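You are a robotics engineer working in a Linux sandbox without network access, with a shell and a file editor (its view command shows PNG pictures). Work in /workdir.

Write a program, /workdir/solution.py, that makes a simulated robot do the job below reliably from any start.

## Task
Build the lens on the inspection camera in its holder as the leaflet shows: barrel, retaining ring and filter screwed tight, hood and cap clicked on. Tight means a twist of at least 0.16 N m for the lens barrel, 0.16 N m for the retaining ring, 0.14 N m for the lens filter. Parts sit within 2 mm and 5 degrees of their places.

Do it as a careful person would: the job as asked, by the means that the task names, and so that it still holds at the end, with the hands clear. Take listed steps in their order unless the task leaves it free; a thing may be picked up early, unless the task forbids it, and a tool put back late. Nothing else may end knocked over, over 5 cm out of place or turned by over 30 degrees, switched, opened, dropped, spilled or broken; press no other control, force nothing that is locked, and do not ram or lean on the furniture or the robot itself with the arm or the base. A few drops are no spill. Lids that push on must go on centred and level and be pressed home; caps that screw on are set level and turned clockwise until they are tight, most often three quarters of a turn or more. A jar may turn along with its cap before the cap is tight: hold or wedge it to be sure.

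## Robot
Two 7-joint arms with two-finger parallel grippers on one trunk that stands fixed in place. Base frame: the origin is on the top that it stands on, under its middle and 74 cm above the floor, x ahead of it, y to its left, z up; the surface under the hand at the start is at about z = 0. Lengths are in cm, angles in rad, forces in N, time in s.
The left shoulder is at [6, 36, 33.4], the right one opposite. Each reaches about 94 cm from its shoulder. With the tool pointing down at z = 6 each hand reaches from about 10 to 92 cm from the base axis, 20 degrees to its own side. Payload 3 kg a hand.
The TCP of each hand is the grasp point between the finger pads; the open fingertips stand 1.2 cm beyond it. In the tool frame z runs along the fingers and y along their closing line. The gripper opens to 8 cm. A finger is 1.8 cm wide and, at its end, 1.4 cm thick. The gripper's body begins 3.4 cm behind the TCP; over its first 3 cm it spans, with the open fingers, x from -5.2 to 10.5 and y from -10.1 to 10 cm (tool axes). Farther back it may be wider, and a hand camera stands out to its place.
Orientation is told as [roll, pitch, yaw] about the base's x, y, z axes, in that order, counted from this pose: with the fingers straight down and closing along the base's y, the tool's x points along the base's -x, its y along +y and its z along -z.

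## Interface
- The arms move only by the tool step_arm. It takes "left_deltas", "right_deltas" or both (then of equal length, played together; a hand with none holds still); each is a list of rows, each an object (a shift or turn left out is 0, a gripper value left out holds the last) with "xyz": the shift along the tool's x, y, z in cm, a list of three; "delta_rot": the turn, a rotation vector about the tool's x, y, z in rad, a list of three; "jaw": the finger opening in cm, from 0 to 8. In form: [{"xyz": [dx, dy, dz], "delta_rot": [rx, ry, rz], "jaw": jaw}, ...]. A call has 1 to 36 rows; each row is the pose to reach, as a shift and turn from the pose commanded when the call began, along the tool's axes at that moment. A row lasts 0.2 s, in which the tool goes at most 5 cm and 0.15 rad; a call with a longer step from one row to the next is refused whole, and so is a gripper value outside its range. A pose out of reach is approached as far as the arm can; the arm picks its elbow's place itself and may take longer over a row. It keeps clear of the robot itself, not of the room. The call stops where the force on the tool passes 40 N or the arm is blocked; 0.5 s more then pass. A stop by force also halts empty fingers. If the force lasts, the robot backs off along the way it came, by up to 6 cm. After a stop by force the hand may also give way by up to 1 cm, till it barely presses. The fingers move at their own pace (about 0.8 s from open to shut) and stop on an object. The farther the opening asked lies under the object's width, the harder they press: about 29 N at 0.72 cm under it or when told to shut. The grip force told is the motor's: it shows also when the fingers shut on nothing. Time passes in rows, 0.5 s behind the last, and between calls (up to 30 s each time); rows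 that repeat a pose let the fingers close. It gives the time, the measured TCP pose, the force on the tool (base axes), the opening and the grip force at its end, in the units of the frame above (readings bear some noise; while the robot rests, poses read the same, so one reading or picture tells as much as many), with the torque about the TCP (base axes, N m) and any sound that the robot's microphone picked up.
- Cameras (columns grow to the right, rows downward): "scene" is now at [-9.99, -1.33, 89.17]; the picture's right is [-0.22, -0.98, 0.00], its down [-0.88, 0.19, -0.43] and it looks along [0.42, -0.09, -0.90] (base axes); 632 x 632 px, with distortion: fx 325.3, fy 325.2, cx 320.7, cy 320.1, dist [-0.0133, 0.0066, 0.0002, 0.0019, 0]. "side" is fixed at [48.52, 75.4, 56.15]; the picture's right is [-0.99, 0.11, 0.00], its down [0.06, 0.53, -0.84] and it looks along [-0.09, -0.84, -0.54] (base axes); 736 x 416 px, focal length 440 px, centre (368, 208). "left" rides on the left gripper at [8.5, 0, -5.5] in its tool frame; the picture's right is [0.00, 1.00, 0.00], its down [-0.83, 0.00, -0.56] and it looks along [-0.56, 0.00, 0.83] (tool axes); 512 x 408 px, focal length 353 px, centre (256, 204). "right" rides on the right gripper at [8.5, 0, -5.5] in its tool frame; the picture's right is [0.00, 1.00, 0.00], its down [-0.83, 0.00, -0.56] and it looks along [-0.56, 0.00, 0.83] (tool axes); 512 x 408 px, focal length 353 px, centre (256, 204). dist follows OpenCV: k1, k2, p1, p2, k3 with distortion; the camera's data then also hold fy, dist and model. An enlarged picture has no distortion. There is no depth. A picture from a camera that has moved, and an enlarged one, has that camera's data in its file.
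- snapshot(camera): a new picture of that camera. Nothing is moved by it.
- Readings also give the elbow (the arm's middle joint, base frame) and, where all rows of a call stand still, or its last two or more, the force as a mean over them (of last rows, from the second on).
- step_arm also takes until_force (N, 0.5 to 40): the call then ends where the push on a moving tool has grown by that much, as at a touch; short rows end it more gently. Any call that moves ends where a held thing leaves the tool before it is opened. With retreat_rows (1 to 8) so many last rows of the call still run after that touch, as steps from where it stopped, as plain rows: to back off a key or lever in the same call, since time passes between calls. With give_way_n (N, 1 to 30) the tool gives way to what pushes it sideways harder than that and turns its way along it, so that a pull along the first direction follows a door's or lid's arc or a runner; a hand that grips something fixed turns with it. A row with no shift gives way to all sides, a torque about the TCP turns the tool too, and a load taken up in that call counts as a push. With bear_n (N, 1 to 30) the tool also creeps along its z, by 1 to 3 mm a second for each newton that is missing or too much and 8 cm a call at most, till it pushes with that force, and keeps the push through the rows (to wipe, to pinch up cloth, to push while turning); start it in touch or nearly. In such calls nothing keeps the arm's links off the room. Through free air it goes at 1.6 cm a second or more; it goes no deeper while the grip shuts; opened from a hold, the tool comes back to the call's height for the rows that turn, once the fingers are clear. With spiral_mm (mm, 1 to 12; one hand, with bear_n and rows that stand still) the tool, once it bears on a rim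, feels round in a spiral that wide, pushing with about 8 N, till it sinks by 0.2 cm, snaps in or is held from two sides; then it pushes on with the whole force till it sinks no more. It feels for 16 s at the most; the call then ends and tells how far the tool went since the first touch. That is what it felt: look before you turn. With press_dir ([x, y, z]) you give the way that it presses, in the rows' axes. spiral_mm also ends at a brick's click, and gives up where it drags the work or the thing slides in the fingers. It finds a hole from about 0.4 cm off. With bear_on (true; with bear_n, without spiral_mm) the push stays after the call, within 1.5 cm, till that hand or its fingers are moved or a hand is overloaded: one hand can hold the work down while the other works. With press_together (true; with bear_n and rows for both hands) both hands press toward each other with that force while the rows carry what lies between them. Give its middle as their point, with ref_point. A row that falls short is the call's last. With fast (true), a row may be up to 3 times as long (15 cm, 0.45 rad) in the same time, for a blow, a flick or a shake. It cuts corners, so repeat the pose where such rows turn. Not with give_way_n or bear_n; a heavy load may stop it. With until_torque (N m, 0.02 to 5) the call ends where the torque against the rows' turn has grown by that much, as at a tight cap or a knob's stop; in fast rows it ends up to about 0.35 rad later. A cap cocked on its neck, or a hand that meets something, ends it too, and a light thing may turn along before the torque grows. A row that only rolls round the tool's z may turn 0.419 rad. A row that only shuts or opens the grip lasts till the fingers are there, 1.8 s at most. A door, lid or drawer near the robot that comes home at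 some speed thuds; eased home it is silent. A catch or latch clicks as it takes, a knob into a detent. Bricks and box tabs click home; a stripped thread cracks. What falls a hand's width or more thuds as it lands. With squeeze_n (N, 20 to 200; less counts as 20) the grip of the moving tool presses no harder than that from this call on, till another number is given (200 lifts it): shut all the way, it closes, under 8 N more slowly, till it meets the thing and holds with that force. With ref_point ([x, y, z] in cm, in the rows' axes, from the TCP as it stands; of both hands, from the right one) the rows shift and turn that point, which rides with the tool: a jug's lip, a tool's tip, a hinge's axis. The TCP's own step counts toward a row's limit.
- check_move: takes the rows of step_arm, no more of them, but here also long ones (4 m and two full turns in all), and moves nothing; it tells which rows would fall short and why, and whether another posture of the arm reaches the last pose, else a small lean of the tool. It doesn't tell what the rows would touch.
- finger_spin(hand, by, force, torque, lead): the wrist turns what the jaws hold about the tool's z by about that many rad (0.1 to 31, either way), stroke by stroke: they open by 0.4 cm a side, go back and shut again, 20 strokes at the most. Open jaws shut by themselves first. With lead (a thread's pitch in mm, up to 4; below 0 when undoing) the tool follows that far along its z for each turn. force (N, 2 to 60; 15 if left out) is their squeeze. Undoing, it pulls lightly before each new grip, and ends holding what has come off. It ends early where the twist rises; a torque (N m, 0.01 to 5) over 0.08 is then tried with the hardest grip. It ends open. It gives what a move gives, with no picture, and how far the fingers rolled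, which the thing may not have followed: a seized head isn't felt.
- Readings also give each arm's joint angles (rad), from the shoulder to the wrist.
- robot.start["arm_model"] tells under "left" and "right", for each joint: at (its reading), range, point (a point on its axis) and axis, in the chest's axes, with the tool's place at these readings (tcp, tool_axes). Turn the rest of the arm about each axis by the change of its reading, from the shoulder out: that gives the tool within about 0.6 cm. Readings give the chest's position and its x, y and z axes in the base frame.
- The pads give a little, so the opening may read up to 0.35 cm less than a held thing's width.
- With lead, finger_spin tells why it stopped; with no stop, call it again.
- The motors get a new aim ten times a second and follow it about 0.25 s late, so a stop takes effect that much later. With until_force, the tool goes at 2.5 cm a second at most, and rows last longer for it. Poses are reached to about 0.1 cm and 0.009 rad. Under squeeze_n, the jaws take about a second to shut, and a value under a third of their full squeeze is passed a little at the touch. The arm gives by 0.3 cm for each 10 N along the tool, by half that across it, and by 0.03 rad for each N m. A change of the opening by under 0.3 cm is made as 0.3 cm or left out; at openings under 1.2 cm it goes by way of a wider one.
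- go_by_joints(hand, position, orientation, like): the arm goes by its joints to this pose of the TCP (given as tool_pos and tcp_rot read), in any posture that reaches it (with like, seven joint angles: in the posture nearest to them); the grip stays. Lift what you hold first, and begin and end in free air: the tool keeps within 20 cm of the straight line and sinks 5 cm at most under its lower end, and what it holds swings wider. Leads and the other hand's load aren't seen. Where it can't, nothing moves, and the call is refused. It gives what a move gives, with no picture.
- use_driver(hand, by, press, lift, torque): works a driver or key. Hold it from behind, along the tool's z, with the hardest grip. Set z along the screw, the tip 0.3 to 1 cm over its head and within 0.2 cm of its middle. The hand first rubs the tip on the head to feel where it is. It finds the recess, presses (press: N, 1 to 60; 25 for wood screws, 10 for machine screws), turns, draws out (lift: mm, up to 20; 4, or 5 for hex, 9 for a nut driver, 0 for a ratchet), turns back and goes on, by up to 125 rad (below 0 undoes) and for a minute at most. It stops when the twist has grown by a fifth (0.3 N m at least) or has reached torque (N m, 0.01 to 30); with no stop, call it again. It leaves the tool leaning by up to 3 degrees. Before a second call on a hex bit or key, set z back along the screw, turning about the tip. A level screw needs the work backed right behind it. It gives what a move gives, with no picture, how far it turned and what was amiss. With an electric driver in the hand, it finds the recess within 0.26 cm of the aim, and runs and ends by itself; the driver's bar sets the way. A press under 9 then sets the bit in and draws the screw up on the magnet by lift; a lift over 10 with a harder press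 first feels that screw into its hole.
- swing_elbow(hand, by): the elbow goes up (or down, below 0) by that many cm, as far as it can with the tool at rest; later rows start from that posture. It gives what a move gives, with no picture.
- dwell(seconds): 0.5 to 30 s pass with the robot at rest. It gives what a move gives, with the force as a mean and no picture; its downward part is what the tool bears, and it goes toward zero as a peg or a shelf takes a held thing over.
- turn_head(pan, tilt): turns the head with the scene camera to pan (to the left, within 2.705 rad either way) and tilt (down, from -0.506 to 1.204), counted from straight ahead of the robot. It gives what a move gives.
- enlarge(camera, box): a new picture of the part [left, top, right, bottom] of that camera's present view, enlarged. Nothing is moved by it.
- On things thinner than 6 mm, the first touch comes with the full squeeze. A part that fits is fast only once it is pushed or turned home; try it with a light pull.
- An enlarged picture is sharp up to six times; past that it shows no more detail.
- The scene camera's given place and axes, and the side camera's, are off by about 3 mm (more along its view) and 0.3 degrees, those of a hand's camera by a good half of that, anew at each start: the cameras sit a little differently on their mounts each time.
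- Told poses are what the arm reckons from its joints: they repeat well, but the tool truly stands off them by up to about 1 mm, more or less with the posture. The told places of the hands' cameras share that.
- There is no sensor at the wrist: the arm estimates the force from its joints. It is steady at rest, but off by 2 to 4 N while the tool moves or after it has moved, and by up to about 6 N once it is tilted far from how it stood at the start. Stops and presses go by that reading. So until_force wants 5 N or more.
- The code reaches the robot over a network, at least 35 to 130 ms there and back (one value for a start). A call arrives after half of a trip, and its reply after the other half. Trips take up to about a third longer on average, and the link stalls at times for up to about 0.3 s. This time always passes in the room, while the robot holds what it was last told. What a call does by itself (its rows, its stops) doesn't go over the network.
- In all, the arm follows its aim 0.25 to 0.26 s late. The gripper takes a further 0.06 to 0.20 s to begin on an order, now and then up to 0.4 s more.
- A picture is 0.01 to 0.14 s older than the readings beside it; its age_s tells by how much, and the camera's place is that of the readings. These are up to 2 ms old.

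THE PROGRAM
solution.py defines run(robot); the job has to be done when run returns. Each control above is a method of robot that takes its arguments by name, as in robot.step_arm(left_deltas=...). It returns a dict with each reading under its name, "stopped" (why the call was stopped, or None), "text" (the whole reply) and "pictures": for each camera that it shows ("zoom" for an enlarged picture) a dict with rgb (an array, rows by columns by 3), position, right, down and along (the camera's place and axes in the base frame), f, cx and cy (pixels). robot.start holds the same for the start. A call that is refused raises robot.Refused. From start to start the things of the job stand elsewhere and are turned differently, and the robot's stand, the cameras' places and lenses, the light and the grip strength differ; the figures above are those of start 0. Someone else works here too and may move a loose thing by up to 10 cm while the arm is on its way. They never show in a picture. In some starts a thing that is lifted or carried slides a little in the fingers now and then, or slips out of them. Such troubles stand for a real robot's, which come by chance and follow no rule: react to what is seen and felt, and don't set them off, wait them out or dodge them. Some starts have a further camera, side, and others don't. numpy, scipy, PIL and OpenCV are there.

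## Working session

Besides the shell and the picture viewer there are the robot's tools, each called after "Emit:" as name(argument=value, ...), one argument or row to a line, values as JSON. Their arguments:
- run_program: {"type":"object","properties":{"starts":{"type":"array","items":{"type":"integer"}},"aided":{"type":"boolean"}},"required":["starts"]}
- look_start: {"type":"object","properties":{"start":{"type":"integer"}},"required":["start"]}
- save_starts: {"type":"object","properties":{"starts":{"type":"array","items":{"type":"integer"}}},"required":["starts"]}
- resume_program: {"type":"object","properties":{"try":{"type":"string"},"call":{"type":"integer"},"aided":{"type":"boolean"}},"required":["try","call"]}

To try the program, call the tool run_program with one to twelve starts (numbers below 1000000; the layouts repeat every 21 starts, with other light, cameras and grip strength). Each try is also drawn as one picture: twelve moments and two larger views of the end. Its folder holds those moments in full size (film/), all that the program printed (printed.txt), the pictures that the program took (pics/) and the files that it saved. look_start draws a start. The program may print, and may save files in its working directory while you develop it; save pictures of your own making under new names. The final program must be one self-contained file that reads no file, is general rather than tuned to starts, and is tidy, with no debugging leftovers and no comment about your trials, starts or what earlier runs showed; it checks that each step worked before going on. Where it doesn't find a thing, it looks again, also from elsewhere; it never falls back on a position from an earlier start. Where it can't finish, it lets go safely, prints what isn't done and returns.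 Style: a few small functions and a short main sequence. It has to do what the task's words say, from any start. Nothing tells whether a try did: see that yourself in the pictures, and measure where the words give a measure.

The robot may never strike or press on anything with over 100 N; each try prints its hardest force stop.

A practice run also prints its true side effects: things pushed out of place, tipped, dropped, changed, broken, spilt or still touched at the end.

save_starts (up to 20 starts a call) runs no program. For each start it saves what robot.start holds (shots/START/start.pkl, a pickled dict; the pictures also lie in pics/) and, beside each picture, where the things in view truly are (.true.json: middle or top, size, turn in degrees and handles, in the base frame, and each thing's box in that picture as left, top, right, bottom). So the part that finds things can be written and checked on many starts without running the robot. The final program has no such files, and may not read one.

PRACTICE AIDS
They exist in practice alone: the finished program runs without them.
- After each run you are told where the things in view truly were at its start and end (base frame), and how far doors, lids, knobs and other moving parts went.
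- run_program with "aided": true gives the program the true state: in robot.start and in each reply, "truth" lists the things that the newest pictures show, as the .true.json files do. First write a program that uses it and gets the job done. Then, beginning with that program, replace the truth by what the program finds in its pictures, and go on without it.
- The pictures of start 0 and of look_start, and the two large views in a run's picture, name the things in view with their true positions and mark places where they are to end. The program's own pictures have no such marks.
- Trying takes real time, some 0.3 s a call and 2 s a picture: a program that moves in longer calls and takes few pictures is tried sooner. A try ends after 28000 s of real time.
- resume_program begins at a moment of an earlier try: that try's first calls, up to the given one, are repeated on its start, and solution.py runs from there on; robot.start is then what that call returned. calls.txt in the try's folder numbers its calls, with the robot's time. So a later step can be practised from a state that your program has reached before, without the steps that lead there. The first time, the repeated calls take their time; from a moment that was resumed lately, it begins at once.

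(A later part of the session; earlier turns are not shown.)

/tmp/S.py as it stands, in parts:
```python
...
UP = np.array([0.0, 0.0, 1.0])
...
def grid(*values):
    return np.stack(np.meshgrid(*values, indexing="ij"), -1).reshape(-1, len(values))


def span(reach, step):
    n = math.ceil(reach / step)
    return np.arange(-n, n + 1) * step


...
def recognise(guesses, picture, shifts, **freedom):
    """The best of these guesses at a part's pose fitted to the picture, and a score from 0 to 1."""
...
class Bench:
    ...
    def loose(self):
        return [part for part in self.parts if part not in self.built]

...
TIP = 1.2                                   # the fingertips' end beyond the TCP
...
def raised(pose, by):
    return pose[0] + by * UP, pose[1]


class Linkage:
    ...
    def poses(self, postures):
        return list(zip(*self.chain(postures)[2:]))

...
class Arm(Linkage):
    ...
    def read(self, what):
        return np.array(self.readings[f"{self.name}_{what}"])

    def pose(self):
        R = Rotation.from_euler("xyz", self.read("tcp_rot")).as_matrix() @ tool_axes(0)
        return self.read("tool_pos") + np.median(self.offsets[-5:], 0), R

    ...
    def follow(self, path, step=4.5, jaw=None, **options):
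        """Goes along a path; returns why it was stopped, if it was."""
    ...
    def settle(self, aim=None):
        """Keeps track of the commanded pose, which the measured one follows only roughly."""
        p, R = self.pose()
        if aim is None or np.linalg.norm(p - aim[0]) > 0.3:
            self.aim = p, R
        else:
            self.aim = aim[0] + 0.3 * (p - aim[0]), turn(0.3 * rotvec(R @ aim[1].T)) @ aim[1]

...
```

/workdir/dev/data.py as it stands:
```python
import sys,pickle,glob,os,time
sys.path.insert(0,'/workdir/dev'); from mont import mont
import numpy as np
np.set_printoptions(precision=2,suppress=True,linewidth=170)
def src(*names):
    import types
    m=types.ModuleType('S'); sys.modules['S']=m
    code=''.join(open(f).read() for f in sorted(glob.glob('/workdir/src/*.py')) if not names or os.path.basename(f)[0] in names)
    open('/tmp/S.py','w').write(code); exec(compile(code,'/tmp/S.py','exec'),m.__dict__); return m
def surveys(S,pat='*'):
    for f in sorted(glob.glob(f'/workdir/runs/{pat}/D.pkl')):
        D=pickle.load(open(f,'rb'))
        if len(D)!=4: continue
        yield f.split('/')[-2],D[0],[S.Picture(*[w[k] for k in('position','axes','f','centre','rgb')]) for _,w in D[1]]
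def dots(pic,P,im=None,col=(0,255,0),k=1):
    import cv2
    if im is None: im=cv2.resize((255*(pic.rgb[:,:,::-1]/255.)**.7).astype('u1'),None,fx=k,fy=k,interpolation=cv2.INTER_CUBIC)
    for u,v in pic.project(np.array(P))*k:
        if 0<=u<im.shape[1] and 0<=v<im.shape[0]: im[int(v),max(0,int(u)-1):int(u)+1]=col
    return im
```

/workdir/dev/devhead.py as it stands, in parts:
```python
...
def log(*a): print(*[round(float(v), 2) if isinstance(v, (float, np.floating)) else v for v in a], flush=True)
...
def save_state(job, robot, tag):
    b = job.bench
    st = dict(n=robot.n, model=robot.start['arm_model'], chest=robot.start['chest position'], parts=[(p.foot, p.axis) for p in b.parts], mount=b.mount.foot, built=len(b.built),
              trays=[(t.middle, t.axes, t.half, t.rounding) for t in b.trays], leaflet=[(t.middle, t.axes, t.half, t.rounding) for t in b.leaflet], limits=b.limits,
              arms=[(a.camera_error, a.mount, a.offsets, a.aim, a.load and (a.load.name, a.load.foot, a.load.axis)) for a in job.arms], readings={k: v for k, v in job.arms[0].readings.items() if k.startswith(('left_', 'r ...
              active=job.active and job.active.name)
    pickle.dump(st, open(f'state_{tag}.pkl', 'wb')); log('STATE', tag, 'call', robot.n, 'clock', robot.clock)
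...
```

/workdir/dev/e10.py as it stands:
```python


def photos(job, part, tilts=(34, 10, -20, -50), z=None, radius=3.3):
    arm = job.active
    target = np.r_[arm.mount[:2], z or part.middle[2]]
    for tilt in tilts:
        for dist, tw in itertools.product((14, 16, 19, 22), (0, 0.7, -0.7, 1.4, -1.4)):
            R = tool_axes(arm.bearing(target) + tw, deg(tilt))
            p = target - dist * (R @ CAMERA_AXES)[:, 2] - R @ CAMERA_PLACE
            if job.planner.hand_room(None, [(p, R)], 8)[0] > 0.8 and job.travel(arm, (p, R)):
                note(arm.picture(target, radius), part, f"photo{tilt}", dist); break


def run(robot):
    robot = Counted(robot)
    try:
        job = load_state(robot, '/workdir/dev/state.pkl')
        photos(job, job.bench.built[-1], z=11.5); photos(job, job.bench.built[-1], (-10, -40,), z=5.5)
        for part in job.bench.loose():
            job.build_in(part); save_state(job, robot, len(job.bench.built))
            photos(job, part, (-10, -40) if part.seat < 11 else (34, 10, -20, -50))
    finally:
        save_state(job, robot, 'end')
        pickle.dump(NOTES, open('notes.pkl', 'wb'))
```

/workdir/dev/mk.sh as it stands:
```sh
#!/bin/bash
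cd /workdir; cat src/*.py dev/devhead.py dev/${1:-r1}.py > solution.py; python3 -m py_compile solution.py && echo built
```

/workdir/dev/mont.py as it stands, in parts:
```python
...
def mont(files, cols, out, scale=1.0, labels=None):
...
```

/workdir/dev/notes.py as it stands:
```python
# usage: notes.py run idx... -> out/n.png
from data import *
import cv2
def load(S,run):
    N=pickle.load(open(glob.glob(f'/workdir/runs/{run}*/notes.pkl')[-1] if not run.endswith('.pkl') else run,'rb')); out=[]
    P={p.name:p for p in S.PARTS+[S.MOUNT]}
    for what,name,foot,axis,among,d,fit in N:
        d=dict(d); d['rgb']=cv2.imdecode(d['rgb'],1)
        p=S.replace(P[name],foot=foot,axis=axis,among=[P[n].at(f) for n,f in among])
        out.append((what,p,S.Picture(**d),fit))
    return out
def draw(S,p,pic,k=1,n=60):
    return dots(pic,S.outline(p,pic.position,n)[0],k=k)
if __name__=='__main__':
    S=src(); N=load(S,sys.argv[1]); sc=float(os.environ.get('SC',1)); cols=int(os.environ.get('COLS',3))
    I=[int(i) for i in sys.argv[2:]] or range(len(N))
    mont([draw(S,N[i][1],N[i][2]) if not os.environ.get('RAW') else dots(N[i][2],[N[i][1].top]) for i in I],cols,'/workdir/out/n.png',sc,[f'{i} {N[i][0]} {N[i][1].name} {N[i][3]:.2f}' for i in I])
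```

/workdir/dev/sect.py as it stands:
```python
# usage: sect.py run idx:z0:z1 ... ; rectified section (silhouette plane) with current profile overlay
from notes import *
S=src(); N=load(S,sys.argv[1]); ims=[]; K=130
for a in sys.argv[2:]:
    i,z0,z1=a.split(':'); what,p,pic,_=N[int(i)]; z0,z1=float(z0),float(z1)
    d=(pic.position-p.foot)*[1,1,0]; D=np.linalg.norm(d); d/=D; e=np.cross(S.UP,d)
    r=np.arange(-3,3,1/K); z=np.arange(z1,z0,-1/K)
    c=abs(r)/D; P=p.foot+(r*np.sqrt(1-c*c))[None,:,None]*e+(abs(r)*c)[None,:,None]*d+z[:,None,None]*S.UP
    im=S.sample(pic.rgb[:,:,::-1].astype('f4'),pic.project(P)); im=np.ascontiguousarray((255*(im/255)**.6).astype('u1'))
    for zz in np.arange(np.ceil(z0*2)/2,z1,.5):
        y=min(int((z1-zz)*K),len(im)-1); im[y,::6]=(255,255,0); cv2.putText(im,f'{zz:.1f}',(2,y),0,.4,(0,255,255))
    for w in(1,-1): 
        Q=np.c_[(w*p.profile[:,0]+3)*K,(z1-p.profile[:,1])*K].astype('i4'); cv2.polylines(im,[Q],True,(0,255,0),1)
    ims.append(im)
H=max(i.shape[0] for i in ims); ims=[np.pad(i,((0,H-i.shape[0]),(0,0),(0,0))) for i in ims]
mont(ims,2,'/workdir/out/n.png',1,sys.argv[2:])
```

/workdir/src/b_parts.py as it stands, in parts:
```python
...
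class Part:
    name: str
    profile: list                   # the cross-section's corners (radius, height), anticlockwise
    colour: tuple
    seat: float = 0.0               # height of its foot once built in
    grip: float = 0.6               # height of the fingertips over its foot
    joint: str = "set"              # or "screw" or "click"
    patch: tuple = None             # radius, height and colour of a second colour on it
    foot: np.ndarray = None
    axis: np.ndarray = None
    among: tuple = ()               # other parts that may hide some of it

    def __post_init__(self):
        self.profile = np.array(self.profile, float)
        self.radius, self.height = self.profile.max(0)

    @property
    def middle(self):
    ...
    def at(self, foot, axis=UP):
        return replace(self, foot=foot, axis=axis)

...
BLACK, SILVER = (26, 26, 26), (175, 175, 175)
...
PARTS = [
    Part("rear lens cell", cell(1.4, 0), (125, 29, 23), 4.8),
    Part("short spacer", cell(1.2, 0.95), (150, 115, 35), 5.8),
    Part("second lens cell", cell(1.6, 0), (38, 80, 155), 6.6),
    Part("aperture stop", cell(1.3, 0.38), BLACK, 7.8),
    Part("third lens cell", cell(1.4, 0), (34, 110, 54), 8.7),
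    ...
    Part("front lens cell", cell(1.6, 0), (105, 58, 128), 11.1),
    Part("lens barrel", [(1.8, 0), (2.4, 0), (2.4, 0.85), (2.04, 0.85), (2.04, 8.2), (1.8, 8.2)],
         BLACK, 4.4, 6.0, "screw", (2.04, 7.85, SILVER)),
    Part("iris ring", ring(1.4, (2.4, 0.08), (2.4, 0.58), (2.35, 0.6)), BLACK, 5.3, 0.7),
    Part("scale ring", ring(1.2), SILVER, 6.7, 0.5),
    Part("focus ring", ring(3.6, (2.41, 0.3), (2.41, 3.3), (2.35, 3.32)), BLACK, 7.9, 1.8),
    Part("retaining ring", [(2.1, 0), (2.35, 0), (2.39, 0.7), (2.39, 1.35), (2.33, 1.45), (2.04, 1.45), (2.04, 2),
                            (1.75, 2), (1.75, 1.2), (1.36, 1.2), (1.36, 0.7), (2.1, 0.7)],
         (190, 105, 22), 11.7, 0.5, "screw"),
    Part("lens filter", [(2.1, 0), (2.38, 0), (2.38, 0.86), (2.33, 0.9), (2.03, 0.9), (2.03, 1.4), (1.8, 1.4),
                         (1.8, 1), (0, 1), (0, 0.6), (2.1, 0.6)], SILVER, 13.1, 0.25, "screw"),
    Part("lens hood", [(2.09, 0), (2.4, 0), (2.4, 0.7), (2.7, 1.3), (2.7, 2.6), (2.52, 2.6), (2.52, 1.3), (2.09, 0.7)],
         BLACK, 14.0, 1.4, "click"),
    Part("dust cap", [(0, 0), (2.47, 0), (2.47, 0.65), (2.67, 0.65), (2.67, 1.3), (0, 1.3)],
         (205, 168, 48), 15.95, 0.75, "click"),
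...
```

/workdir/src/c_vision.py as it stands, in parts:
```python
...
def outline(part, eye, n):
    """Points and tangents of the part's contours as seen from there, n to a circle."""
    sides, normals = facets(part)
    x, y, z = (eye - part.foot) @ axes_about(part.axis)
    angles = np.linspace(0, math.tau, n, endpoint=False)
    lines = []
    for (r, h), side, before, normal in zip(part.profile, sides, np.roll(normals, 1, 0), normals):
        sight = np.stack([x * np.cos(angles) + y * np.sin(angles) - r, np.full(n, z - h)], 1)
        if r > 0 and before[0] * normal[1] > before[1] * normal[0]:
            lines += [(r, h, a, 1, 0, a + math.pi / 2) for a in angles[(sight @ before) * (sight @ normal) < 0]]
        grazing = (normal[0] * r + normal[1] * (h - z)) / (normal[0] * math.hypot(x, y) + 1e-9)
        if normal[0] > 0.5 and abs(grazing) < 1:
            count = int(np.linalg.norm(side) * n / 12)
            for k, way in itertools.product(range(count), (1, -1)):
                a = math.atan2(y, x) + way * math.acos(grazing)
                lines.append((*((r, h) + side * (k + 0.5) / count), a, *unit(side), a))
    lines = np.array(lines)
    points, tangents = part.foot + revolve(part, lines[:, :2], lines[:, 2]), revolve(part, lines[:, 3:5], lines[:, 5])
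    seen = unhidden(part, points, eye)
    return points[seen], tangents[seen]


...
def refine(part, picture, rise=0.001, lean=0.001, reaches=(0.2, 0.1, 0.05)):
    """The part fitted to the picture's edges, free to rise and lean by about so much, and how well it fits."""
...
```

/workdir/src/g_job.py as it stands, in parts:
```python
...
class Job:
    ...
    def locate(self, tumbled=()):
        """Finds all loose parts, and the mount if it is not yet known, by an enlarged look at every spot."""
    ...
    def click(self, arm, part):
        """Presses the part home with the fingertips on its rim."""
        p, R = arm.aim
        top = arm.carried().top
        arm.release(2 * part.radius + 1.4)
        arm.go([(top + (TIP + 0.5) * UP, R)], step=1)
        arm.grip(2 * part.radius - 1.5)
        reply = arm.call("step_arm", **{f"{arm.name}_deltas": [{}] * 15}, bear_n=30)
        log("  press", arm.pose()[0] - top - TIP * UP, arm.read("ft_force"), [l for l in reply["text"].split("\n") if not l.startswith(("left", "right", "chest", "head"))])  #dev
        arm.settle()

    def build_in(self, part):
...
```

View /workdir/out/n.png

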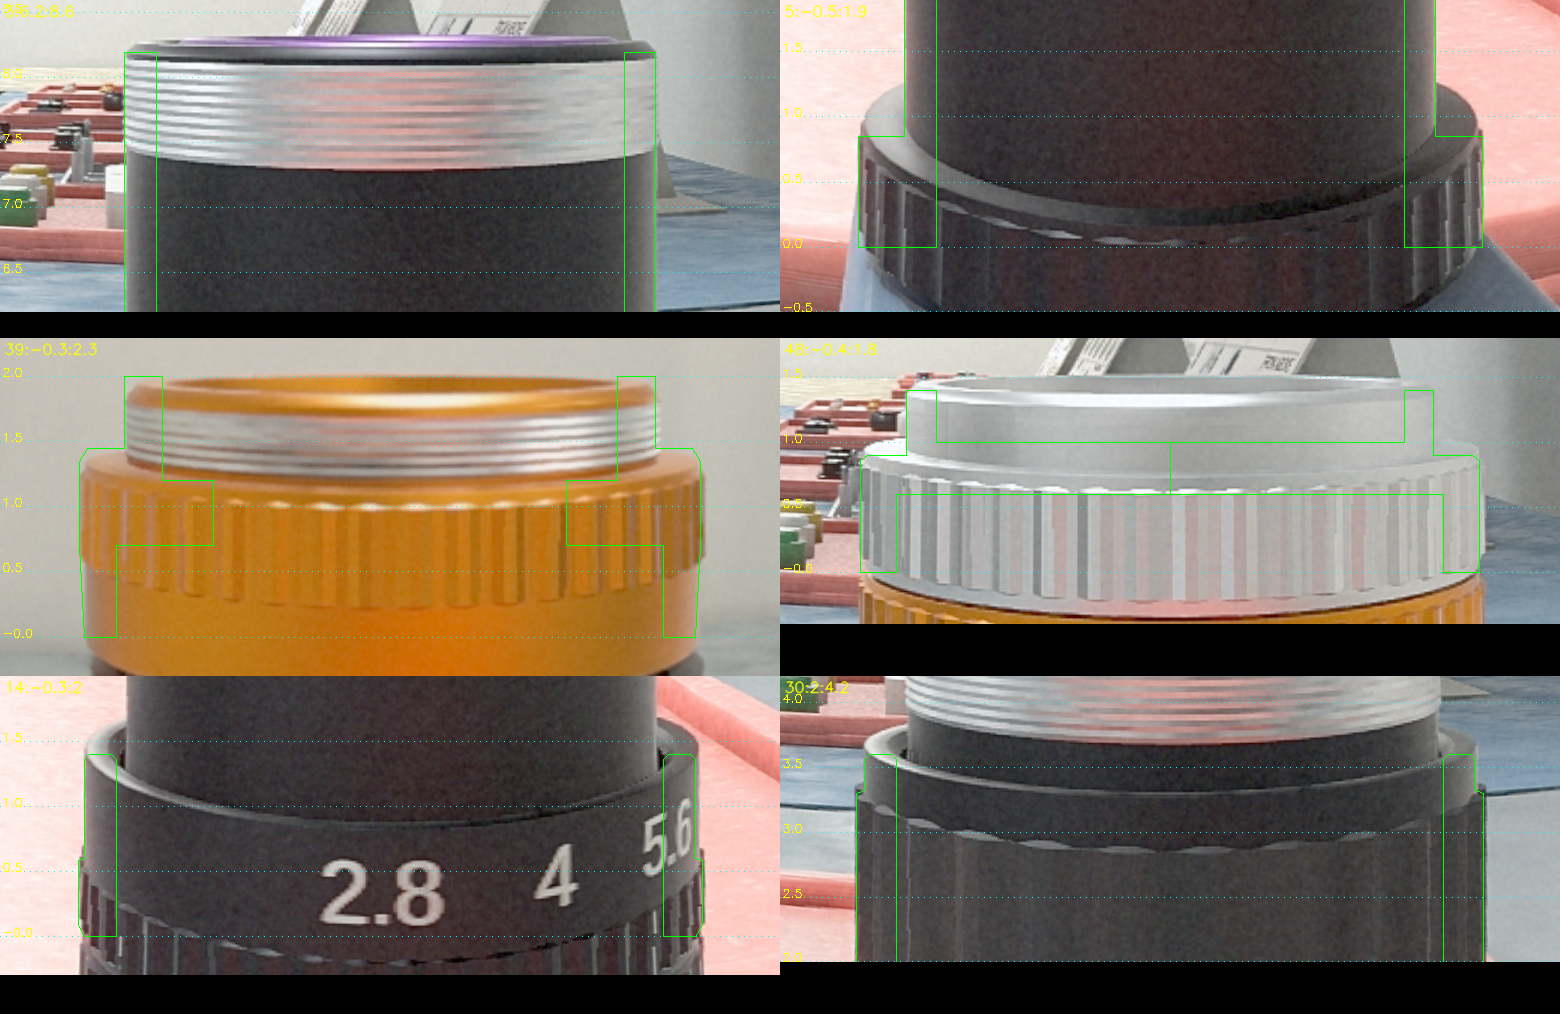

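```bash
cd /workdir && python3 - <<'E'
p='src/b_parts.py'; s=open(p).read()
s=s.replace('''    patch: tuple = None             # radius, height and colour of a second colour on it
''','''    patch: tuple = None             # radius, height and colour of a second colour on it
    bands: tuple = ()               # radius and height of the circles at which its colour changes
''')
open(p,'w').write(s)
p='src/c_vision.py'; s=open(p).read()
s=s.replace("    lines = []\n    for (r, h), side","    lines = [(r, h, a, 1, 0, a + math.pi / 2) for r, h in part.bands for a in angles]\n    for (r, h), side")
open(p,'w').write(s)
E
cat > dev/shape1.py <<'E'
from notes import *
S=src(); P={p.name:p for p in S.PARTS}
RUN={}
def views(spec):
    out=[]
    for run,idx in spec:
        if run not in RUN: RUN[run]=load(S,run)
        out+=[RUN[run][i] for i in idx]
    return out
def fit(name,make,a,spec,steps=(.08,.04,.02),fix={}):
    V=views(spec); a=np.array(a,float); poses=[(p.foot+[0,0,fix.get(k,0)],p.axis) for k,(_,p,_,_) in enumerate(V)]
    def score(a,update=False):
        prof,bands=make(*a); tot=[]
        for k,(_,p,pic,_) in enumerate(V):
            q=S.replace(P[name],profile=prof,bands=bands,foot=poses[k][0],axis=poses[k][1],among=[b for b in p.among if b.name!=name])
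            q,f=S.refine(q,pic,rise=.03,lean=.005,reaches=(.2,.1,.05) if update else (.05,)); tot.append(f)
            if update: poses[k]=q.foot,q.axis; last[k]=q
        return np.array(tot)
    last={}; print(name,score(a,True))
    for st in steps:
        for rep in range(2):
            best=score(a,True).sum()
            for i in range(len(a)):
                for d in (st,-st):
                    b=a.copy(); b[i]+=d; s=score(b).sum()
                    if s>best+.003: a,best=b,s; break
        print(st,a,score(a,True))
    print(np.round(make(*a)[0],2).tolist(),np.round(make(*a)[1],2).tolist())
    print([np.round(last[k].foot-V[k][1].foot,2).tolist() for k in range(len(V))])
    return [draw(S,last[k],V[k][2],n=100) for k in range(len(V))]
if __name__=='__main__':
  I=[]
  if 'ret' in sys.argv:
    I+=fit('retaining ring',lambda sh,c,ri,ci,zs,rh,zh,b0,b1:([(2.1,0),(2.35,0),(2.35,.55),(2.39,.57),(2.39,sh-.1),(2.33,sh),(2.05,sh),(2.05,2-c),(2.05-c,2),(ri+ci,2),(ri,2-ci),(ri,zs),(rh,zs),(rh,zh),(2.1,zh)],[(2.05,b0),(2.05,b1)]),
      [1.4,.08,1.75,.05,1.4,1.4,1.0,1.45,1.88],[('031',[36,37,38,39,43]),('030',[20,21,22,24])],fix={0:-.05,1:-.05,2:-.05,3:-.05,6:.1,7:.1})
  if 'fil' in sys.argv:
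    I+=fit('lens filter',lambda sh,ro,c,ri,g:([(2.1,0),(2.35,0),(2.39,.1),(2.39,sh-.08),(2.33,sh),(ro,sh),(ro,1.4-c),(ro-c,1.4),(ri,1.4),(ri,g),(0,g),(0,.6),(2.1,.6)],[]),
      [.9,2.05,.08,1.8,1.0],[('031',[45,46,47,48,44]),('030',[25,26,27,29])])
  if 'bar' in sys.argv:
    I+=fit('lens barrel',lambda fl,rb,c,ri,b0,b1:([(1.8,0),(2.35,0),(2.39,.1),(2.39,fl-.08),(2.33,fl),(rb,fl),(rb,8.2-c),(rb-c,8.2),(ri,8.2)],[(rb,b0),(rb,b1)]),
      [.9,2.05,.07,1.8,7.45,8.1],[('031',[0,1,2,3,4,5]),('026',[25,27,28])])
  mont(I,5,'/workdir/out/n_%s.png'%sys.argv[1],.65)
E
(python3 dev/shape1.py ret > /tmp/a.txt & python3 dev/shape1.py fil bar > /tmp/b.txt; wait); cat /tmp/a.txt /tmp/b.txt
```

```text
retaining ring [0.74 0.63 0.56 0.63 0.66 0.61 0.53 0.49 0.61]
0.08 [ 1.4   0.08  1.67 -0.03  1.4   1.4   1.    1.45  1.88] [0.75 0.64 0.58 0.64 0.65 0.66 0.52 0.49 0.73]
0.04 [ 1.4   0.08  1.67 -0.03  1.44  1.4   0.96  1.45  1.92] [0.75 0.66 0.65 0.69 0.71 0.57 0.57 0.53 0.7 ]
0.02 [ 1.42  0.08  1.67 -0.03  1.46  1.4   0.98  1.47  1.92] [0.76 0.67 0.62 0.77 0.72 0.58 0.54 0.51 0.74]
[[2.1, 0.0], [2.35, 0.0], [2.35, 0.55], [2.39, 0.57], [2.39, 1.32], [2.33, 1.42], [2.05, 1.42], [2.05, 1.92], [1.97, 2.0], [1.64, 2.0], [1.67, 2.03], [1.67, 1.46], [1.4, 1.46], [1.4, 0.98], [2.1, 0.98]] [[2.05, 1.47], [2.05, 1.92]]
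[[0.01, 0.01, -0.07], [-0.02, -0.01, -0.07], [-0.02, 0.01, -0.04], [-0.02, -0.06, -0.06], [-0.01, 0.01, -0.03], [0.04, 0.01, 0.05], [0.06, 0.02, 0.07], [-0.03, 0.03, 0.06], [0.01, 0.01, 0.07]]
lens filter [0.79 0.69 0.84 0.84 0.6  0.82 0.83 0.84 0.69]
0.08 [ 0.9   2.05 -0.08  1.8   1.  ] [0.85 0.82 0.87 0.85 0.84 0.89 0.82 0.83 0.81]
0.04 [ 0.9   2.05 -0.08  1.8   1.  ] [0.87 0.82 0.88 0.86 0.85 0.89 0.82 0.83 0.82]
0.02 [ 0.9   2.03 -0.08  1.8   1.02] [0.86 0.82 0.89 0.88 0.85 0.87 0.83 0.83 0.81]
[[2.1, 0.0], [2.35, 0.0], [2.39, 0.1], [2.39, 0.82], [2.33, 0.9], [2.03, 0.9], [2.03, 1.48], [2.11, 1.4], [1.8, 1.4], [1.8, 1.02], [0.0, 1.02], [0.0, 0.6], [2.1, 0.6]] []
[[-0.01, -0.01, -0.11], [-0.01, 0.0, 0.09], [-0.03, -0.02, 0.06], [0.01, -0.04, 0.06], [-0.04, -0.07, 0.11], [-0.01, 0.02, 0.03], [-0.05, 0.08, 0.09], [-0.07, -0.06, 0.09], [-0.02, -0.02, 0.07]]
lens barrel [0.81 0.69 0.51 0.41 0.31 0.29 0.62 0.69 0.51]
0.08 [0.82 2.05 0.07 1.8  7.61 8.1 ] [0.81 0.7  0.54 0.49 0.3  0.29 0.77 0.74 0.6 ]
0.04 [0.9  2.05 0.07 1.8  7.61 8.1 ] [0.81 0.7  0.54 0.47 0.31 0.29 0.81 0.74 0.6 ]
0.02 [0.92 2.05 0.07 1.78 7.63 8.1 ] [0.81 0.65 0.59 0.45 0.32 0.31 0.82 0.7  0.64]
[[1.8, 0.0], [2.35, 0.0], [2.39, 0.1], [2.39, 0.84], [2.33, 0.92], [2.05, 0.92], [2.05, 8.13], [1.98, 8.2], [1.78, 8.2]] [[2.05, 7.63], [2.05, 8.1]]
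[[-0.01, 0.02, -0.06], [-0.02, 0.03, -0.07], [0.05, 0.04, -0.01], [0.01, -0.01, -0.09], [-0.0, 0.03, 0.03], [0.01, 0.08, 0.04], [0.04, 0.03, 0.08], [0.02, -0.0, -0.14], [-0.05, 0.02, -0.0]]
```

```bash
cd /workdir && python3 - <<'E'
p='src/b_parts.py'; s=open(p).read()
a=s.index('    Part("lens barrel"'); b=s.index('    Part("iris ring"')
s=s[:a]+'''    Part("lens barrel", [(1.8, 0), (2.39, 0), (2.39, 0.84), (2.33, 0.9), (2.05, 0.9), (2.05, 8.13), (1.98, 8.2), (1.79, 8.2)],
         BLACK, 4.4, 6.0, "screw", (2.05, 7.8, SILVER), [(2.05, 7.43), (2.05, 8.11)]),
'''+s[b:]
a=s.index('    Part("retaining ring"'); b=s.index('    Part("lens hood"')
s=s[:a]+'''    Part("retaining ring", [(2.1, 0), (2.35, 0), (2.39, 0.57), (2.39, 1.32), (2.33, 1.41), (2.05, 1.41), (2.05, 1.92), (1.97, 2),
                            (1.68, 2), (1.68, 1.45), (1.4, 1.45), (1.4, 1), (2.1, 1)],
         (190, 105, 22), 11.7, 0.5, "screw", None, [(2.05, 1.46), (2.05, 1.9)]),
    Part("lens filter", [(2.1, 0), (2.35, 0), (2.39, 0.1), (2.39, 0.82), (2.33, 0.9), (2.03, 0.9), (2.03, 1.4), (1.8, 1.4),
                         (1.8, 1.02), (0, 1.02), (0, 0.6), (2.1, 0.6)], SILVER, 13.1, 0.25, "screw"),
'''+s[b:]
open(p,'w').write(s)
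E
cp runs/031_start0/state_13.pkl dev/state.pkl; python3 - <<'E'
s=open('/workdir/dev/e10.py').read()
s=s.replace("        photos(job, job.bench.built[-1], z=11.5); photos(job, job.bench.built[-1], (-10, -40,), z=5.5)\n","        job.locate(); log([(p.name, p.foot) for p in job.bench.loose()]); save_state(job, robot, 'found')\n")
open('/workdir/dev/e10.py','w').write(s)
p='/workdir/src/g_job.py'; s=open(p).read()
s=s.replace('''"head"))])  #dev
        arm.settle()
''','''"head"))], [k for k in reply if not k.startswith(("left", "right"))])  #dev
        arm.settle()
        arm.follow([raised(arm.aim, 1.5)], step=0.5)
        log("  after", arm.pose()[0] - top - TIP * UP)  #dev
''')
open(p,'w').write(s)
E
dev/mk.sh e10
```

```text
built
```

Emit:
resume_program(
  try="031_start0",
  call=797,
  aided=true,
)

```text
start 0: the program ran to its end; ended at 1279 s after 184 calls; force stops 0; side effects: none; picture: runs/036_start0/film.png
truly, at the start (base frame, cm): rear lens cell middle [48.9, 31.8, 0.7], turned 146.0 degrees; short spacer middle [45.3, -12.6, 0.6], turned -172.0 degrees; second lens cell middle [9.9, -10.2, 0.8], turned -55.0 degrees; aperture stop middle [38.8, -8.2, 0.7], turned -129.0 degrees; third lens cell middle [19.1, -12.1, 0.7], turned -47.0 degrees; long spacer middle [13.6, 6.1, 0.9], turned 151.0 degrees; front lens cell middle [28.0, 22.9, 1.6], turned 147.0 degrees; iris ring middle [18.1, -42.0, 0.7], turned -3.0 degrees; scale ring middle [25.5, -50.3, 1.4], turned -52.0 degrees; focus ring middle [39.0, -23.7, 2.6], turned 153.0 degrees; lens barrel middle [36.6, -46.7, 3.0], turned -155.0 degrees; retaining ring middle [17.7, -22.2, 1.0], turned -25.0 degrees; lens filter middle [29.7, -58.9, 0.7], turned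 -177.0 degrees; lens hood middle [48.9, -39.8, 1.3], turned 0.0 degrees; dust cap middle [32.4, 4.8, 1.5], turned 18.0 degrees; kit tray middle [32.0, -37.3, 0.9], turned -90.0 degrees
truly, at the end (base frame, cm): iris ring middle [30.8, -12.9, 6.0], turned 62.0 degrees; scale ring middle [30.8, -12.8, 7.3], turned 40.0 degrees; focus ring middle [30.8, -12.8, 9.7], turned 127.0 degrees; lens barrel middle [30.8, -12.8, 8.5], turned -147.0 degrees; retaining ring middle [30.8, -12.8, 12.7], turned 72.0 degrees; lens filter middle [30.8, -12.8, 13.8], turned -75.0 degrees; lens hood middle [30.8, -12.8, 15.4], turned 57.0 degrees; dust cap middle [30.8, -12.8, 16.9], turned 1.0 degrees; inspection camera middle [30.8, -12.8, 3.0], turned -90.0 degrees; kit tray middle [32.0, -37.3, 0.9], turned -90.0 degrees; leaflet middle [60.5, -11.2, 13.3], turned -92.0 degrees; kit tray middle [32.0, 11.2, 0.9], turned -90.0 degrees
 [-0.77  0.16  0.  ]
  miss [ 0.53 -0.14  0.  ]
   ! 902 step_arm stopped in row 7 (right hand): touch
  lowered [0.06 0.01 0.2 ] True [-0.1  2.2  3.7]
   ~ 906 heard: snap
  press [-0.01  0.   -0.14] [-4.2 -4.9 30.2] ['clock: 1193.4', 'heard: snap'] ['stopped', 'text', 'clock', 'chest position', 'chest axes', 'head pan, tilt', 'heard', 'truth', 'pictures']
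  after [-0.02 -0.03  0.38]
  [4] verify lens hood 0.88 [0.02 0.01 0.03] [-0.01 -0.08] | true [30.8, -12.8] [14.1, 16.7] 0 seen [ 30.83 -12.74] 14.03
STATE 14 call 909 clock 1196.0
  [5] photo34 lens hood 14 | true [30.8, -12.8] [14.1, 16.7] 0 seen [ 30.81 -12.75] 14.0
  [6] photo10 lens hood 14 | true [30.8, -12.8] [14.1, 16.7] 0 seen [ 30.81 -12.75] 14.0
  [7] photo-20 lens hood 14 | true [30.8, -12.8] [14.1, 16.7] 0 seen [ 30.81 -12.75] 14.0
  [8] photo-50 lens hood 14 | true [30.8, -12.8] [14.1, 16.7] 0 seen [ 30.81 -12.75] 14.0
take dust cap right twist -0.05 z [ 0.  0. -1.] jaw 6.74 awkward 0.0 [32.33  4.85  2.75] [ 0.97  0.25  0.03  2.45 -0.01  0.44 -0.04]
  [9] inspect dust cap 0.74 [ 0.04 -0.06 -0.  ] | true [32.4, 4.8] [0.8, 2.1] 0 seen [32.37  4.79] 0.8
  gap 5.18 22.6 [-0.03 -0.02 -0.01] None
  [10] held dust cap 0.52 [-0.19  0.08  0.11] [0.53 1.   0.01] | true [32.4, 4.8] [3.3, 4.6] 0 seen [32.46  5.  ] 3.19
  [11] held dust cap 0.62 [ 0.11 -0.02 -0.05] [ 1.43 -1.04  0.03] | true [34.4, -9.4] [18.2, 19.6] 1 seen [34.4  -9.31] 18.15
  [12] top lens hood 0.35 [ 0.06  0.07 -0.  ] | true [30.8, -12.8] [14.1, 16.7] 0 seen [ 30.86 -12.68] 14.0
  miss [ 0.46 -0.7  -0.  ]
  miss [-0.14  0.8  -0.  ]
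  miss [ 0.16 -0.2  -0.  ]
   ! 955 step_arm stopped in row 8 (right hand): touch
  lowered [-0.02  0.02  0.34] True [-1.5  1.1  3.1]
   ~ 959 heard: snap
  press [0.12 0.1  0.01] [-4.3 -5.2 30.5] ['clock: 1253.5', 'heard: snap'] ['stopped', 'text', 'clock', 'chest position', 'chest axes', 'head pan, tilt', 'heard', 'truth', 'pictures']
  after [-0.04 -0.05  0.44]
  [13] verify dust cap 0.86 [-0.01 -0.    0.21] [-0.65 -0.7 ] | true [30.8, -12.8] [16.2, 17.5] 0 seen [ 30.79 -12.76] 16.16
STATE 15 call 962 clock 1255.6
  [14] photo34 dust cap 14 | true [30.8, -12.8] [16.2, 17.5] 0 seen [ 30.81 -12.75] 15.95
  [15] photo10 dust cap 14 | true [30.8, -12.8] [16.2, 17.5] 0 seen [ 30.81 -12.75] 15.95
  [16] photo-20 dust cap 14 | true [30.8, -12.8] [16.2, 17.5] 0 seen [ 30.81 -12.75] 15.95
  [17] photo-50 dust cap 14 | true [30.8, -12.8] [16.2, 17.5] 0 seen [ 30.81 -12.75] 15.95
STATE end call 981 clock 1279.2
```

```bash
cd /workdir && cut -c1-260 runs/036_start0/printed.txt | head -60
```

```text
located 30 []
[('lens hood', array([ 53.04, -44.94,  -0.  ])), ('dust cap', array([32.33,  4.85,  0.8 ]))]
STATE found call 874 clock 1161.1
take lens hood right twist -0.01 z [ 0.  0. -1.] jaw 6.8 awkward 0.0 [ 53.04 -44.94   2.6 ] [-0.18  0.24 -0.01  2.47  0.01  0.43 -0.02]
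  [0] inspect lens hood 0.63 [-0.03 -0.09 -0.  ] | true [53.0, -45.1] [0.0, 2.6] 0 seen [ 53.01 -45.03] -0.0
  gap 5.3 22.9 [-0.04 -0.04  0.02] None
  [1] held lens hood 0.67 [-0.01  0.02 -0.  ] [0.3  0.11 0.  ] | true [53.0, -45.1] [2.4, 5.1] 0 seen [ 53.01 -45.02] 2.43
  [2] held lens hood 0.73 [ 0.01 -0.03 -0.03] [ 0.12 -0.08  0.  ] | true [34.4, -9.4] [16.0, 18.6] 0 seen [34.45 -9.29] 16.0
  [3] top lens filter 0.45 [-0.06 -0.03 -0.  ] | true [30.8, -12.8] [13.1, 14.5] 0 seen [ 30.74 -12.78] 13.1
  miss [ 0.33 -0.24  0.  ]
  miss [-0.77  0.16  0.  ]
  miss [ 0.53 -0.14  0.  ]
   ! 902 step_arm stopped in row 7 (right hand): touch
  lowered [0.06 0.01 0.2 ] True [-0.1  2.2  3.7]
   ~ 906 heard: snap
  press [-0.01  0.   -0.14] [-4.2 -4.9 30.2] ['clock: 1193.4', 'heard: snap'] ['stopped', 'text', 'clock', 'chest position', 'chest axes', 'head pan, tilt', 'heard', 'truth', 'pictures']
  after [-0.02 -0.03  0.38]
  [4] verify lens hood 0.88 [0.02 0.01 0.03] [-0.01 -0.08] | true [30.8, -12.8] [14.1, 16.7] 0 seen [ 30.83 -12.74] 14.03
STATE 14 call 909 clock 1196.0
  [5] photo34 lens hood 14 | true [30.8, -12.8] [14.1, 16.7] 0 seen [ 30.81 -12.75] 14.0
  [6] photo10 lens hood 14 | true [30.8, -12.8] [14.1, 16.7] 0 seen [ 30.81 -12.75] 14.0
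  [7] photo-20 lens hood 14 | true [30.8, -12.8] [14.1, 16.7] 0 seen [ 30.81 -12.75] 14.0
  [8] photo-50 lens hood 14 | true [30.8, -12.8] [14.1, 16.7] 0 seen [ 30.81 -12.75] 14.0
take dust cap right twist -0.05 z [ 0.  0. -1.] jaw 6.74 awkward 0.0 [32.33  4.85  2.75] [ 0.97  0.25  0.03  2.45 -0.01  0.44 -0.04]
  [9] inspect dust cap 0.74 [ 0.04 -0.06 -0.  ] | true [32.4, 4.8] [0.8, 2.1] 0 seen [32.37  4.79] 0.8
  gap 5.18 22.6 [-0.03 -0.02 -0.01] None
  [10] held dust cap 0.52 [-0.19  0.08  0.11] [0.53 1.   0.01] | true [32.4, 4.8] [3.3, 4.6] 0 seen [32.46  5.  ] 3.19
  [11] held dust cap 0.62 [ 0.11 -0.02 -0.05] [ 1.43 -1.04  0.03] | true [34.4, -9.4] [18.2, 19.6] 1 seen [34.4  -9.31] 18.15
  [12] top lens hood 0.35 [ 0.06  0.07 -0.  ] | true [30.8, -12.8] [14.1, 16.7] 0 seen [ 30.86 -12.68] 14.0
  miss [ 0.46 -0.7  -0.  ]
  miss [-0.14  0.8  -0.  ]
  miss [ 0.16 -0.2  -0.  ]
   ! 955 step_arm stopped in row 8 (right hand): touch
  lowered [-0.02  0.02  0.34] True [-1.5  1.1  3.1]
   ~ 959 heard: snap
  press [0.12 0.1  0.01] [-4.3 -5.2 30.5] ['clock: 1253.5', 'heard: snap'] ['stopped', 'text', 'clock', 'chest position', 'chest axes', 'head pan, tilt', 'heard', 'truth', 'pictures']
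  after [-0.04 -0.05  0.44]
  [13] verify dust cap 0.86 [-0.01 -0.    0.21] [-0.65 -0.7 ] | true [30.8, -12.8] [16.2, 17.5] 0 seen [ 30.79 -12.76] 16.16
STATE 15 call 962 clock 1255.6
  [14] photo34 dust cap 14 | true [30.8, -12.8] [16.2, 17.5] 0 seen [ 30.81 -12.75] 15.95
  [15] photo10 dust cap 14 | true [30.8, -12.8] [16.2, 17.5] 0 seen [ 30.81 -12.75] 15.95
  [16] photo-20 dust cap 14 | true [30.8, -12.8] [16.2, 17.5] 0 seen [ 30.81 -12.75] 15.95
  [17] photo-50 dust cap 14 | true [30.8, -12.8] [16.2, 17.5] 0 seen [ 30.81 -12.75] 15.95
STATE end call 981 clock 1279.2
```

```bash
cd /workdir && COLS=5 SC=0.65 python3 dev/notes.py 036 3 5 6 7 12 9 10 11 13 16 && cp out/n.png out/a.png && python3 dev/sect.py 036 8:-0.5:3 17:-0.2:2 && python3 - <<'E'
import cv2,numpy as np
a=cv2.imread('/workdir/out/a.png'); b=cv2.imread('/workdir/out/n.png'); w=max(a.shape[1],b.shape[1])
cv2.imwrite('/workdir/out/n.png',np.vstack([np.pad(i,((0,0),(0,w-i.shape[1]),(0,0))) for i in (a,b)]))
E
```

```text
(no output)
```

View /workdir/out/n.png

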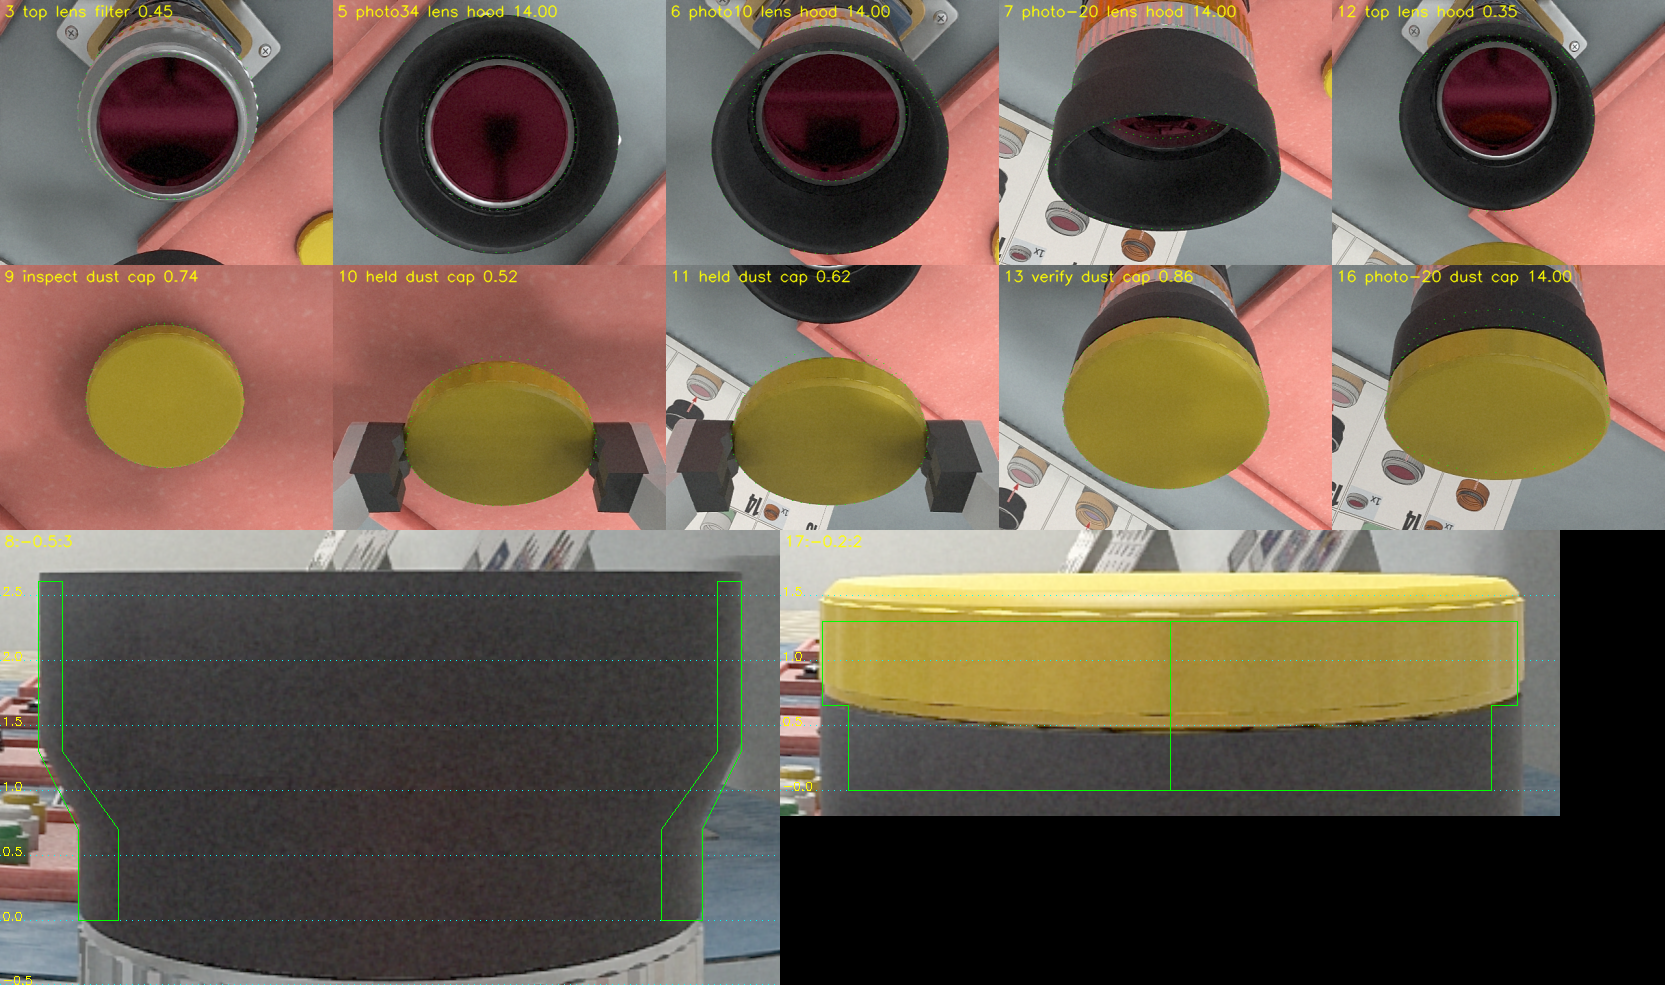

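```bash
cd /workdir && cp -r src old/src_v2 && python3 - <<'E'
p='src/b_parts.py'; s=open(p).read()
s=s.replace("SILVER, 13.1,","SILVER, 13.14,").replace("BLACK, 14.0,","BLACK, 14.05,")
a=s.index('    Part("dust cap"')
s=s[:a]+'''    Part("dust cap", [(0, 0), (2.47, 0), (2.47, 0.5), (2.69, 0.5), (2.69, 1.2), (2.6, 1.3), (0, 1.3)],
         (205, 168, 48), 16.17, 0.7, "click"),
]
'''
open(p,'w').write(s)
E
cat > dev/refit.py <<'E'
# re-run fits on stored notes with current models
from notes import *
S=src(); from numpy import r_
for run,idx in (('030',[0,6,7,13,14,18,19,23,24,28,29,33]),('031',[11,12,20,21,27,28,34,35,43,44]),('036',[3,4,12,13]),('028',[0,1,2,3]),('026',[4,9,14,19,24]),('023',[16,21])):
    N=load(S,run); P={p.name:p for p in S.PARTS+[S.replace(S.MOUNT,patch=None)]}; order=[p.name for p in S.PARTS]
    for i in idx:
        what,p,pic,f0=N[i]; xy=np.array([30.81,-12.76])
        k=order.index(p.name)
        if what=='top' and p.name=='front lens cell': k=7; among=[q for q in S.PARTS[:{6:8,13:9,18:10,23:11,11:8,20:9,27:10,34:11}[i]] if q is not S.PARTS[7]]
        else: among=S.PARTS[:k]
        q=S.replace(S.PARTS[k],foot=r_[xy,S.PARTS[k].seat],axis=S.UP,among=[a.at(r_[xy,a.seat]) for a in among])
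        t=time.time()
        if what=='top': s,f=S.recognise([q],pic,S.grid(S.span(.4,.05),S.span(.4,.05),[0]))
        else: s,f=S.recognise([q],pic,S.grid(S.span(.1,.1),S.span(.1,.1),np.arange(-.1,1.5,.1)),rise=.1,lean=.03)
        s2,f2=S.recognise([q],pic,S.grid(S.span(.1,.05),S.span(.1,.05),[0]),rise=.05,lean=.01)
        print(run,i,what,q.name,round(f0,2),'->',round(f,2),s.middle-q.middle,np.degrees(s.axis[:2]).round(1),'| at seat',round(f2,2),s2.middle-q.middle,round(time.time()-t,1))
E
python3 dev/refit.py
```

```text
030 0 verify lens barrel 0.48 -> 0.73 [ 0.05  0.01 -0.03] [-0.1 -0. ] | at seat 0.73 [ 0.05  0.01 -0.03] 0.1
030 6 top lens barrel 0.88 -> 0.0 [0. 0. 0.] [0. 0.] | at seat 0.0 [0. 0. 0.] 0.0
030 7 verify iris ring 0.49 -> 0.73 [-0.04  0.04  0.1 ] [-1.  -0.7] | at seat 0.68 [-0.03  0.06  0.01] 0.1
030 13 top lens barrel 0.92 -> 0.52 [ 0.01  0.01 -0.  ] [0. 0.] | at seat 0.59 [ 0.01  0.01 -0.04] 0.1
030 14 verify scale ring 0.56 -> 0.51 [-0.04  0.01 -0.07] [-0.9 -1.5] | at seat 0.0 [0. 0. 0.] 0.0
030 18 top lens barrel 0.9 -> 0.0 [0. 0. 0.] [0. 0.] | at seat 0.0 [0. 0. 0.] 0.0
030 19 verify focus ring 0.56 -> 0.57 [-0.01  0.03  0.26] [2.2 1. ] | at seat 0.6 [-0.04  0.03  0.07] 0.1
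030 23 top lens barrel 0.86 -> 0.0 [0. 0. 0.] [0. 0.] | at seat 0.0 [0. 0. 0.] 0.0
030 24 verify retaining ring 0.65 -> 0.71 [ 0.02 -0.04 -0.05] [0.1 0.1] | at seat 0.71 [ 0.02 -0.03 -0.04] 0.1
030 28 top retaining ring 0.39 -> 0.62 [-0.01  0.   -0.  ] [0. 0.] | at seat 0.61 [-0.    0.01 -0.03] 0.1
030 29 verify lens filter 0.74 -> 0.78 [ 0.01  0.03 -0.06] [0.6 0.3] | at seat 0.78 [ 0.01  0.03 -0.05] 0.1
030 33 top lens filter 0.43 -> 0.43 [-0.3   0.08  0.  ] [0. 0.] | at seat 0.71 [-0.02  0.01 -0.03] 0.1
031 11 top lens barrel 0.9 -> 0.0 [0. 0. 0.] [0. 0.] | at seat 0.0 [0. 0. 0.] 0.0
031 12 verify iris ring 0.57 -> 0.53 [-0.08 -0.09 -0.15] [ 0.  -0.5] | at seat 0.61 [ 0.   -0.01  0.01] 0.1
031 20 top lens barrel 0.85 -> 0.0 [0. 0. 0.] [0. 0.] | at seat 0.0 [0. 0. 0.] 0.0
031 21 verify scale ring 0.45 -> 0.52 [-0.02  0.   -0.05] [-1.  -1.7] | at seat 0.67 [-0.04  0.    0.02] 0.1
031 27 top lens barrel 0.85 -> 0.0 [0. 0. 0.] [0. 0.] | at seat 0.0 [0. 0. 0.] 0.0
031 28 verify focus ring 0.44 -> 0.44 [-0.04  0.02  0.33] [2.  1.6] | at seat 0.69 [-0.03  0.03  0.07] 0.1
031 34 top lens barrel 0.91 -> 0.39 [ 0.04 -0.02 -0.  ] [0. 0.] | at seat 0.49 [ 0.02 -0.04 -0.03] 0.1
031 35 verify retaining ring 0.65 -> 0.7 [ 0.02 -0.03 -0.04] [0.  0.1] | at seat 0.7 [ 0.02 -0.03 -0.03] 0.1
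031 43 top retaining ring 0.63 -> 0.64 [-0.03 -0.   -0.  ] [0. 0.] | at seat 0.66 [-0.02  0.   -0.03] 0.1
031 44 verify lens filter 0.68 -> 0.59 [ 0.05  0.1  -0.19] [2.5 0.7] | at seat 0.8 [ 0.04  0.03 -0.05] 0.1
036 3 top lens filter 0.45 -> 0.45 [-0.09 -0.04  0.  ] [-0.  0.] | at seat 0.45 [-0.07 -0.03 -0.03] 0.1
036 4 verify lens hood 0.88 -> 0.89 [ 0.02  0.02 -0.02] [-0.  -0.1] | at seat 0.89 [ 0.02  0.02 -0.02] 0.1
036 12 top lens hood 0.35 -> 0.37 [ 0.07  0.09 -0.  ] [-0.  0.] | at seat 0.47 [ 0.06  0.09 -0.1 ] 0.1
036 13 verify dust cap 0.86 -> 0.86 [0.03 0.05 0.03] [-0.1 -0.2] | at seat 0.87 [0.03 0.05 0.03] 0.1
028 0 verify lens barrel 0.53 -> 0.7 [0.02 0.06 0.16] [-0.2 -0.2] | at seat 0.7 [0.02 0.06 0.15] 0.1
028 1 verify lens barrel 0.38 -> 0.67 [0.03 0.07 0.08] [-0.2 -0.3] | at seat 0.67 [0.03 0.07 0.08] 0.1
028 2 verify lens barrel 0.16 -> 0.67 [-0.04  0.06  0.04] [ 0.1 -0.4] | at seat 0.67 [-0.04  0.06  0.04] 0.1
028 3 verify lens barrel 0.14 -> 0.64 [-0.03  0.06  0.01] [ 0.1 -0.4] | at seat 0.63 [-0.03  0.06  0.01] 0.1
026 4 verify second lens cell 0.87 -> 0.87 [-0.02  0.02  0.02] [ 0.2 -0. ] | at seat 0.87 [-0.02  0.02  0.02] 0.0
026 9 verify aperture stop 0.73 -> 0.7 [ 0.05  0.12 -0.02] [-0.6 -0.8] | at seat 0.7 [0.03 0.1  0.02] 0.0
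026 14 verify third lens cell 0.83 -> 0.73 [ 0.1  -0.04 -0.1 ] [0.1 0. ] | at seat 0.66 [ 0.07  0.03 -0.03] 0.0
026 19 verify long spacer 0.66 -> 0.66 [ 0.03 -0.1  -0.  ] [ 0.1 -0.7] | at seat 0.65 [ 0.04 -0.1  -0.01] 0.1
026 24 verify front lens cell 0.88 -> 0.88 [ 0.05 -0.03 -0.02] [ 0.  -0.1] | at seat 0.88 [ 0.05 -0.03 -0.02] 0.0
023 16 verify rear lens cell 0.83 -> 0.85 [ 0.02 -0.06 -0.06] [ 0.2 -0.4] | at seat 0.84 [ 0.02 -0.06 -0.05] 0.0
023 21 verify short spacer 0.71 -> 0.69 [0.06 0.01 0.03] [-0.7 -0.7] | at seat 0.7 [ 0.04 -0.    0.05] 0.0
```

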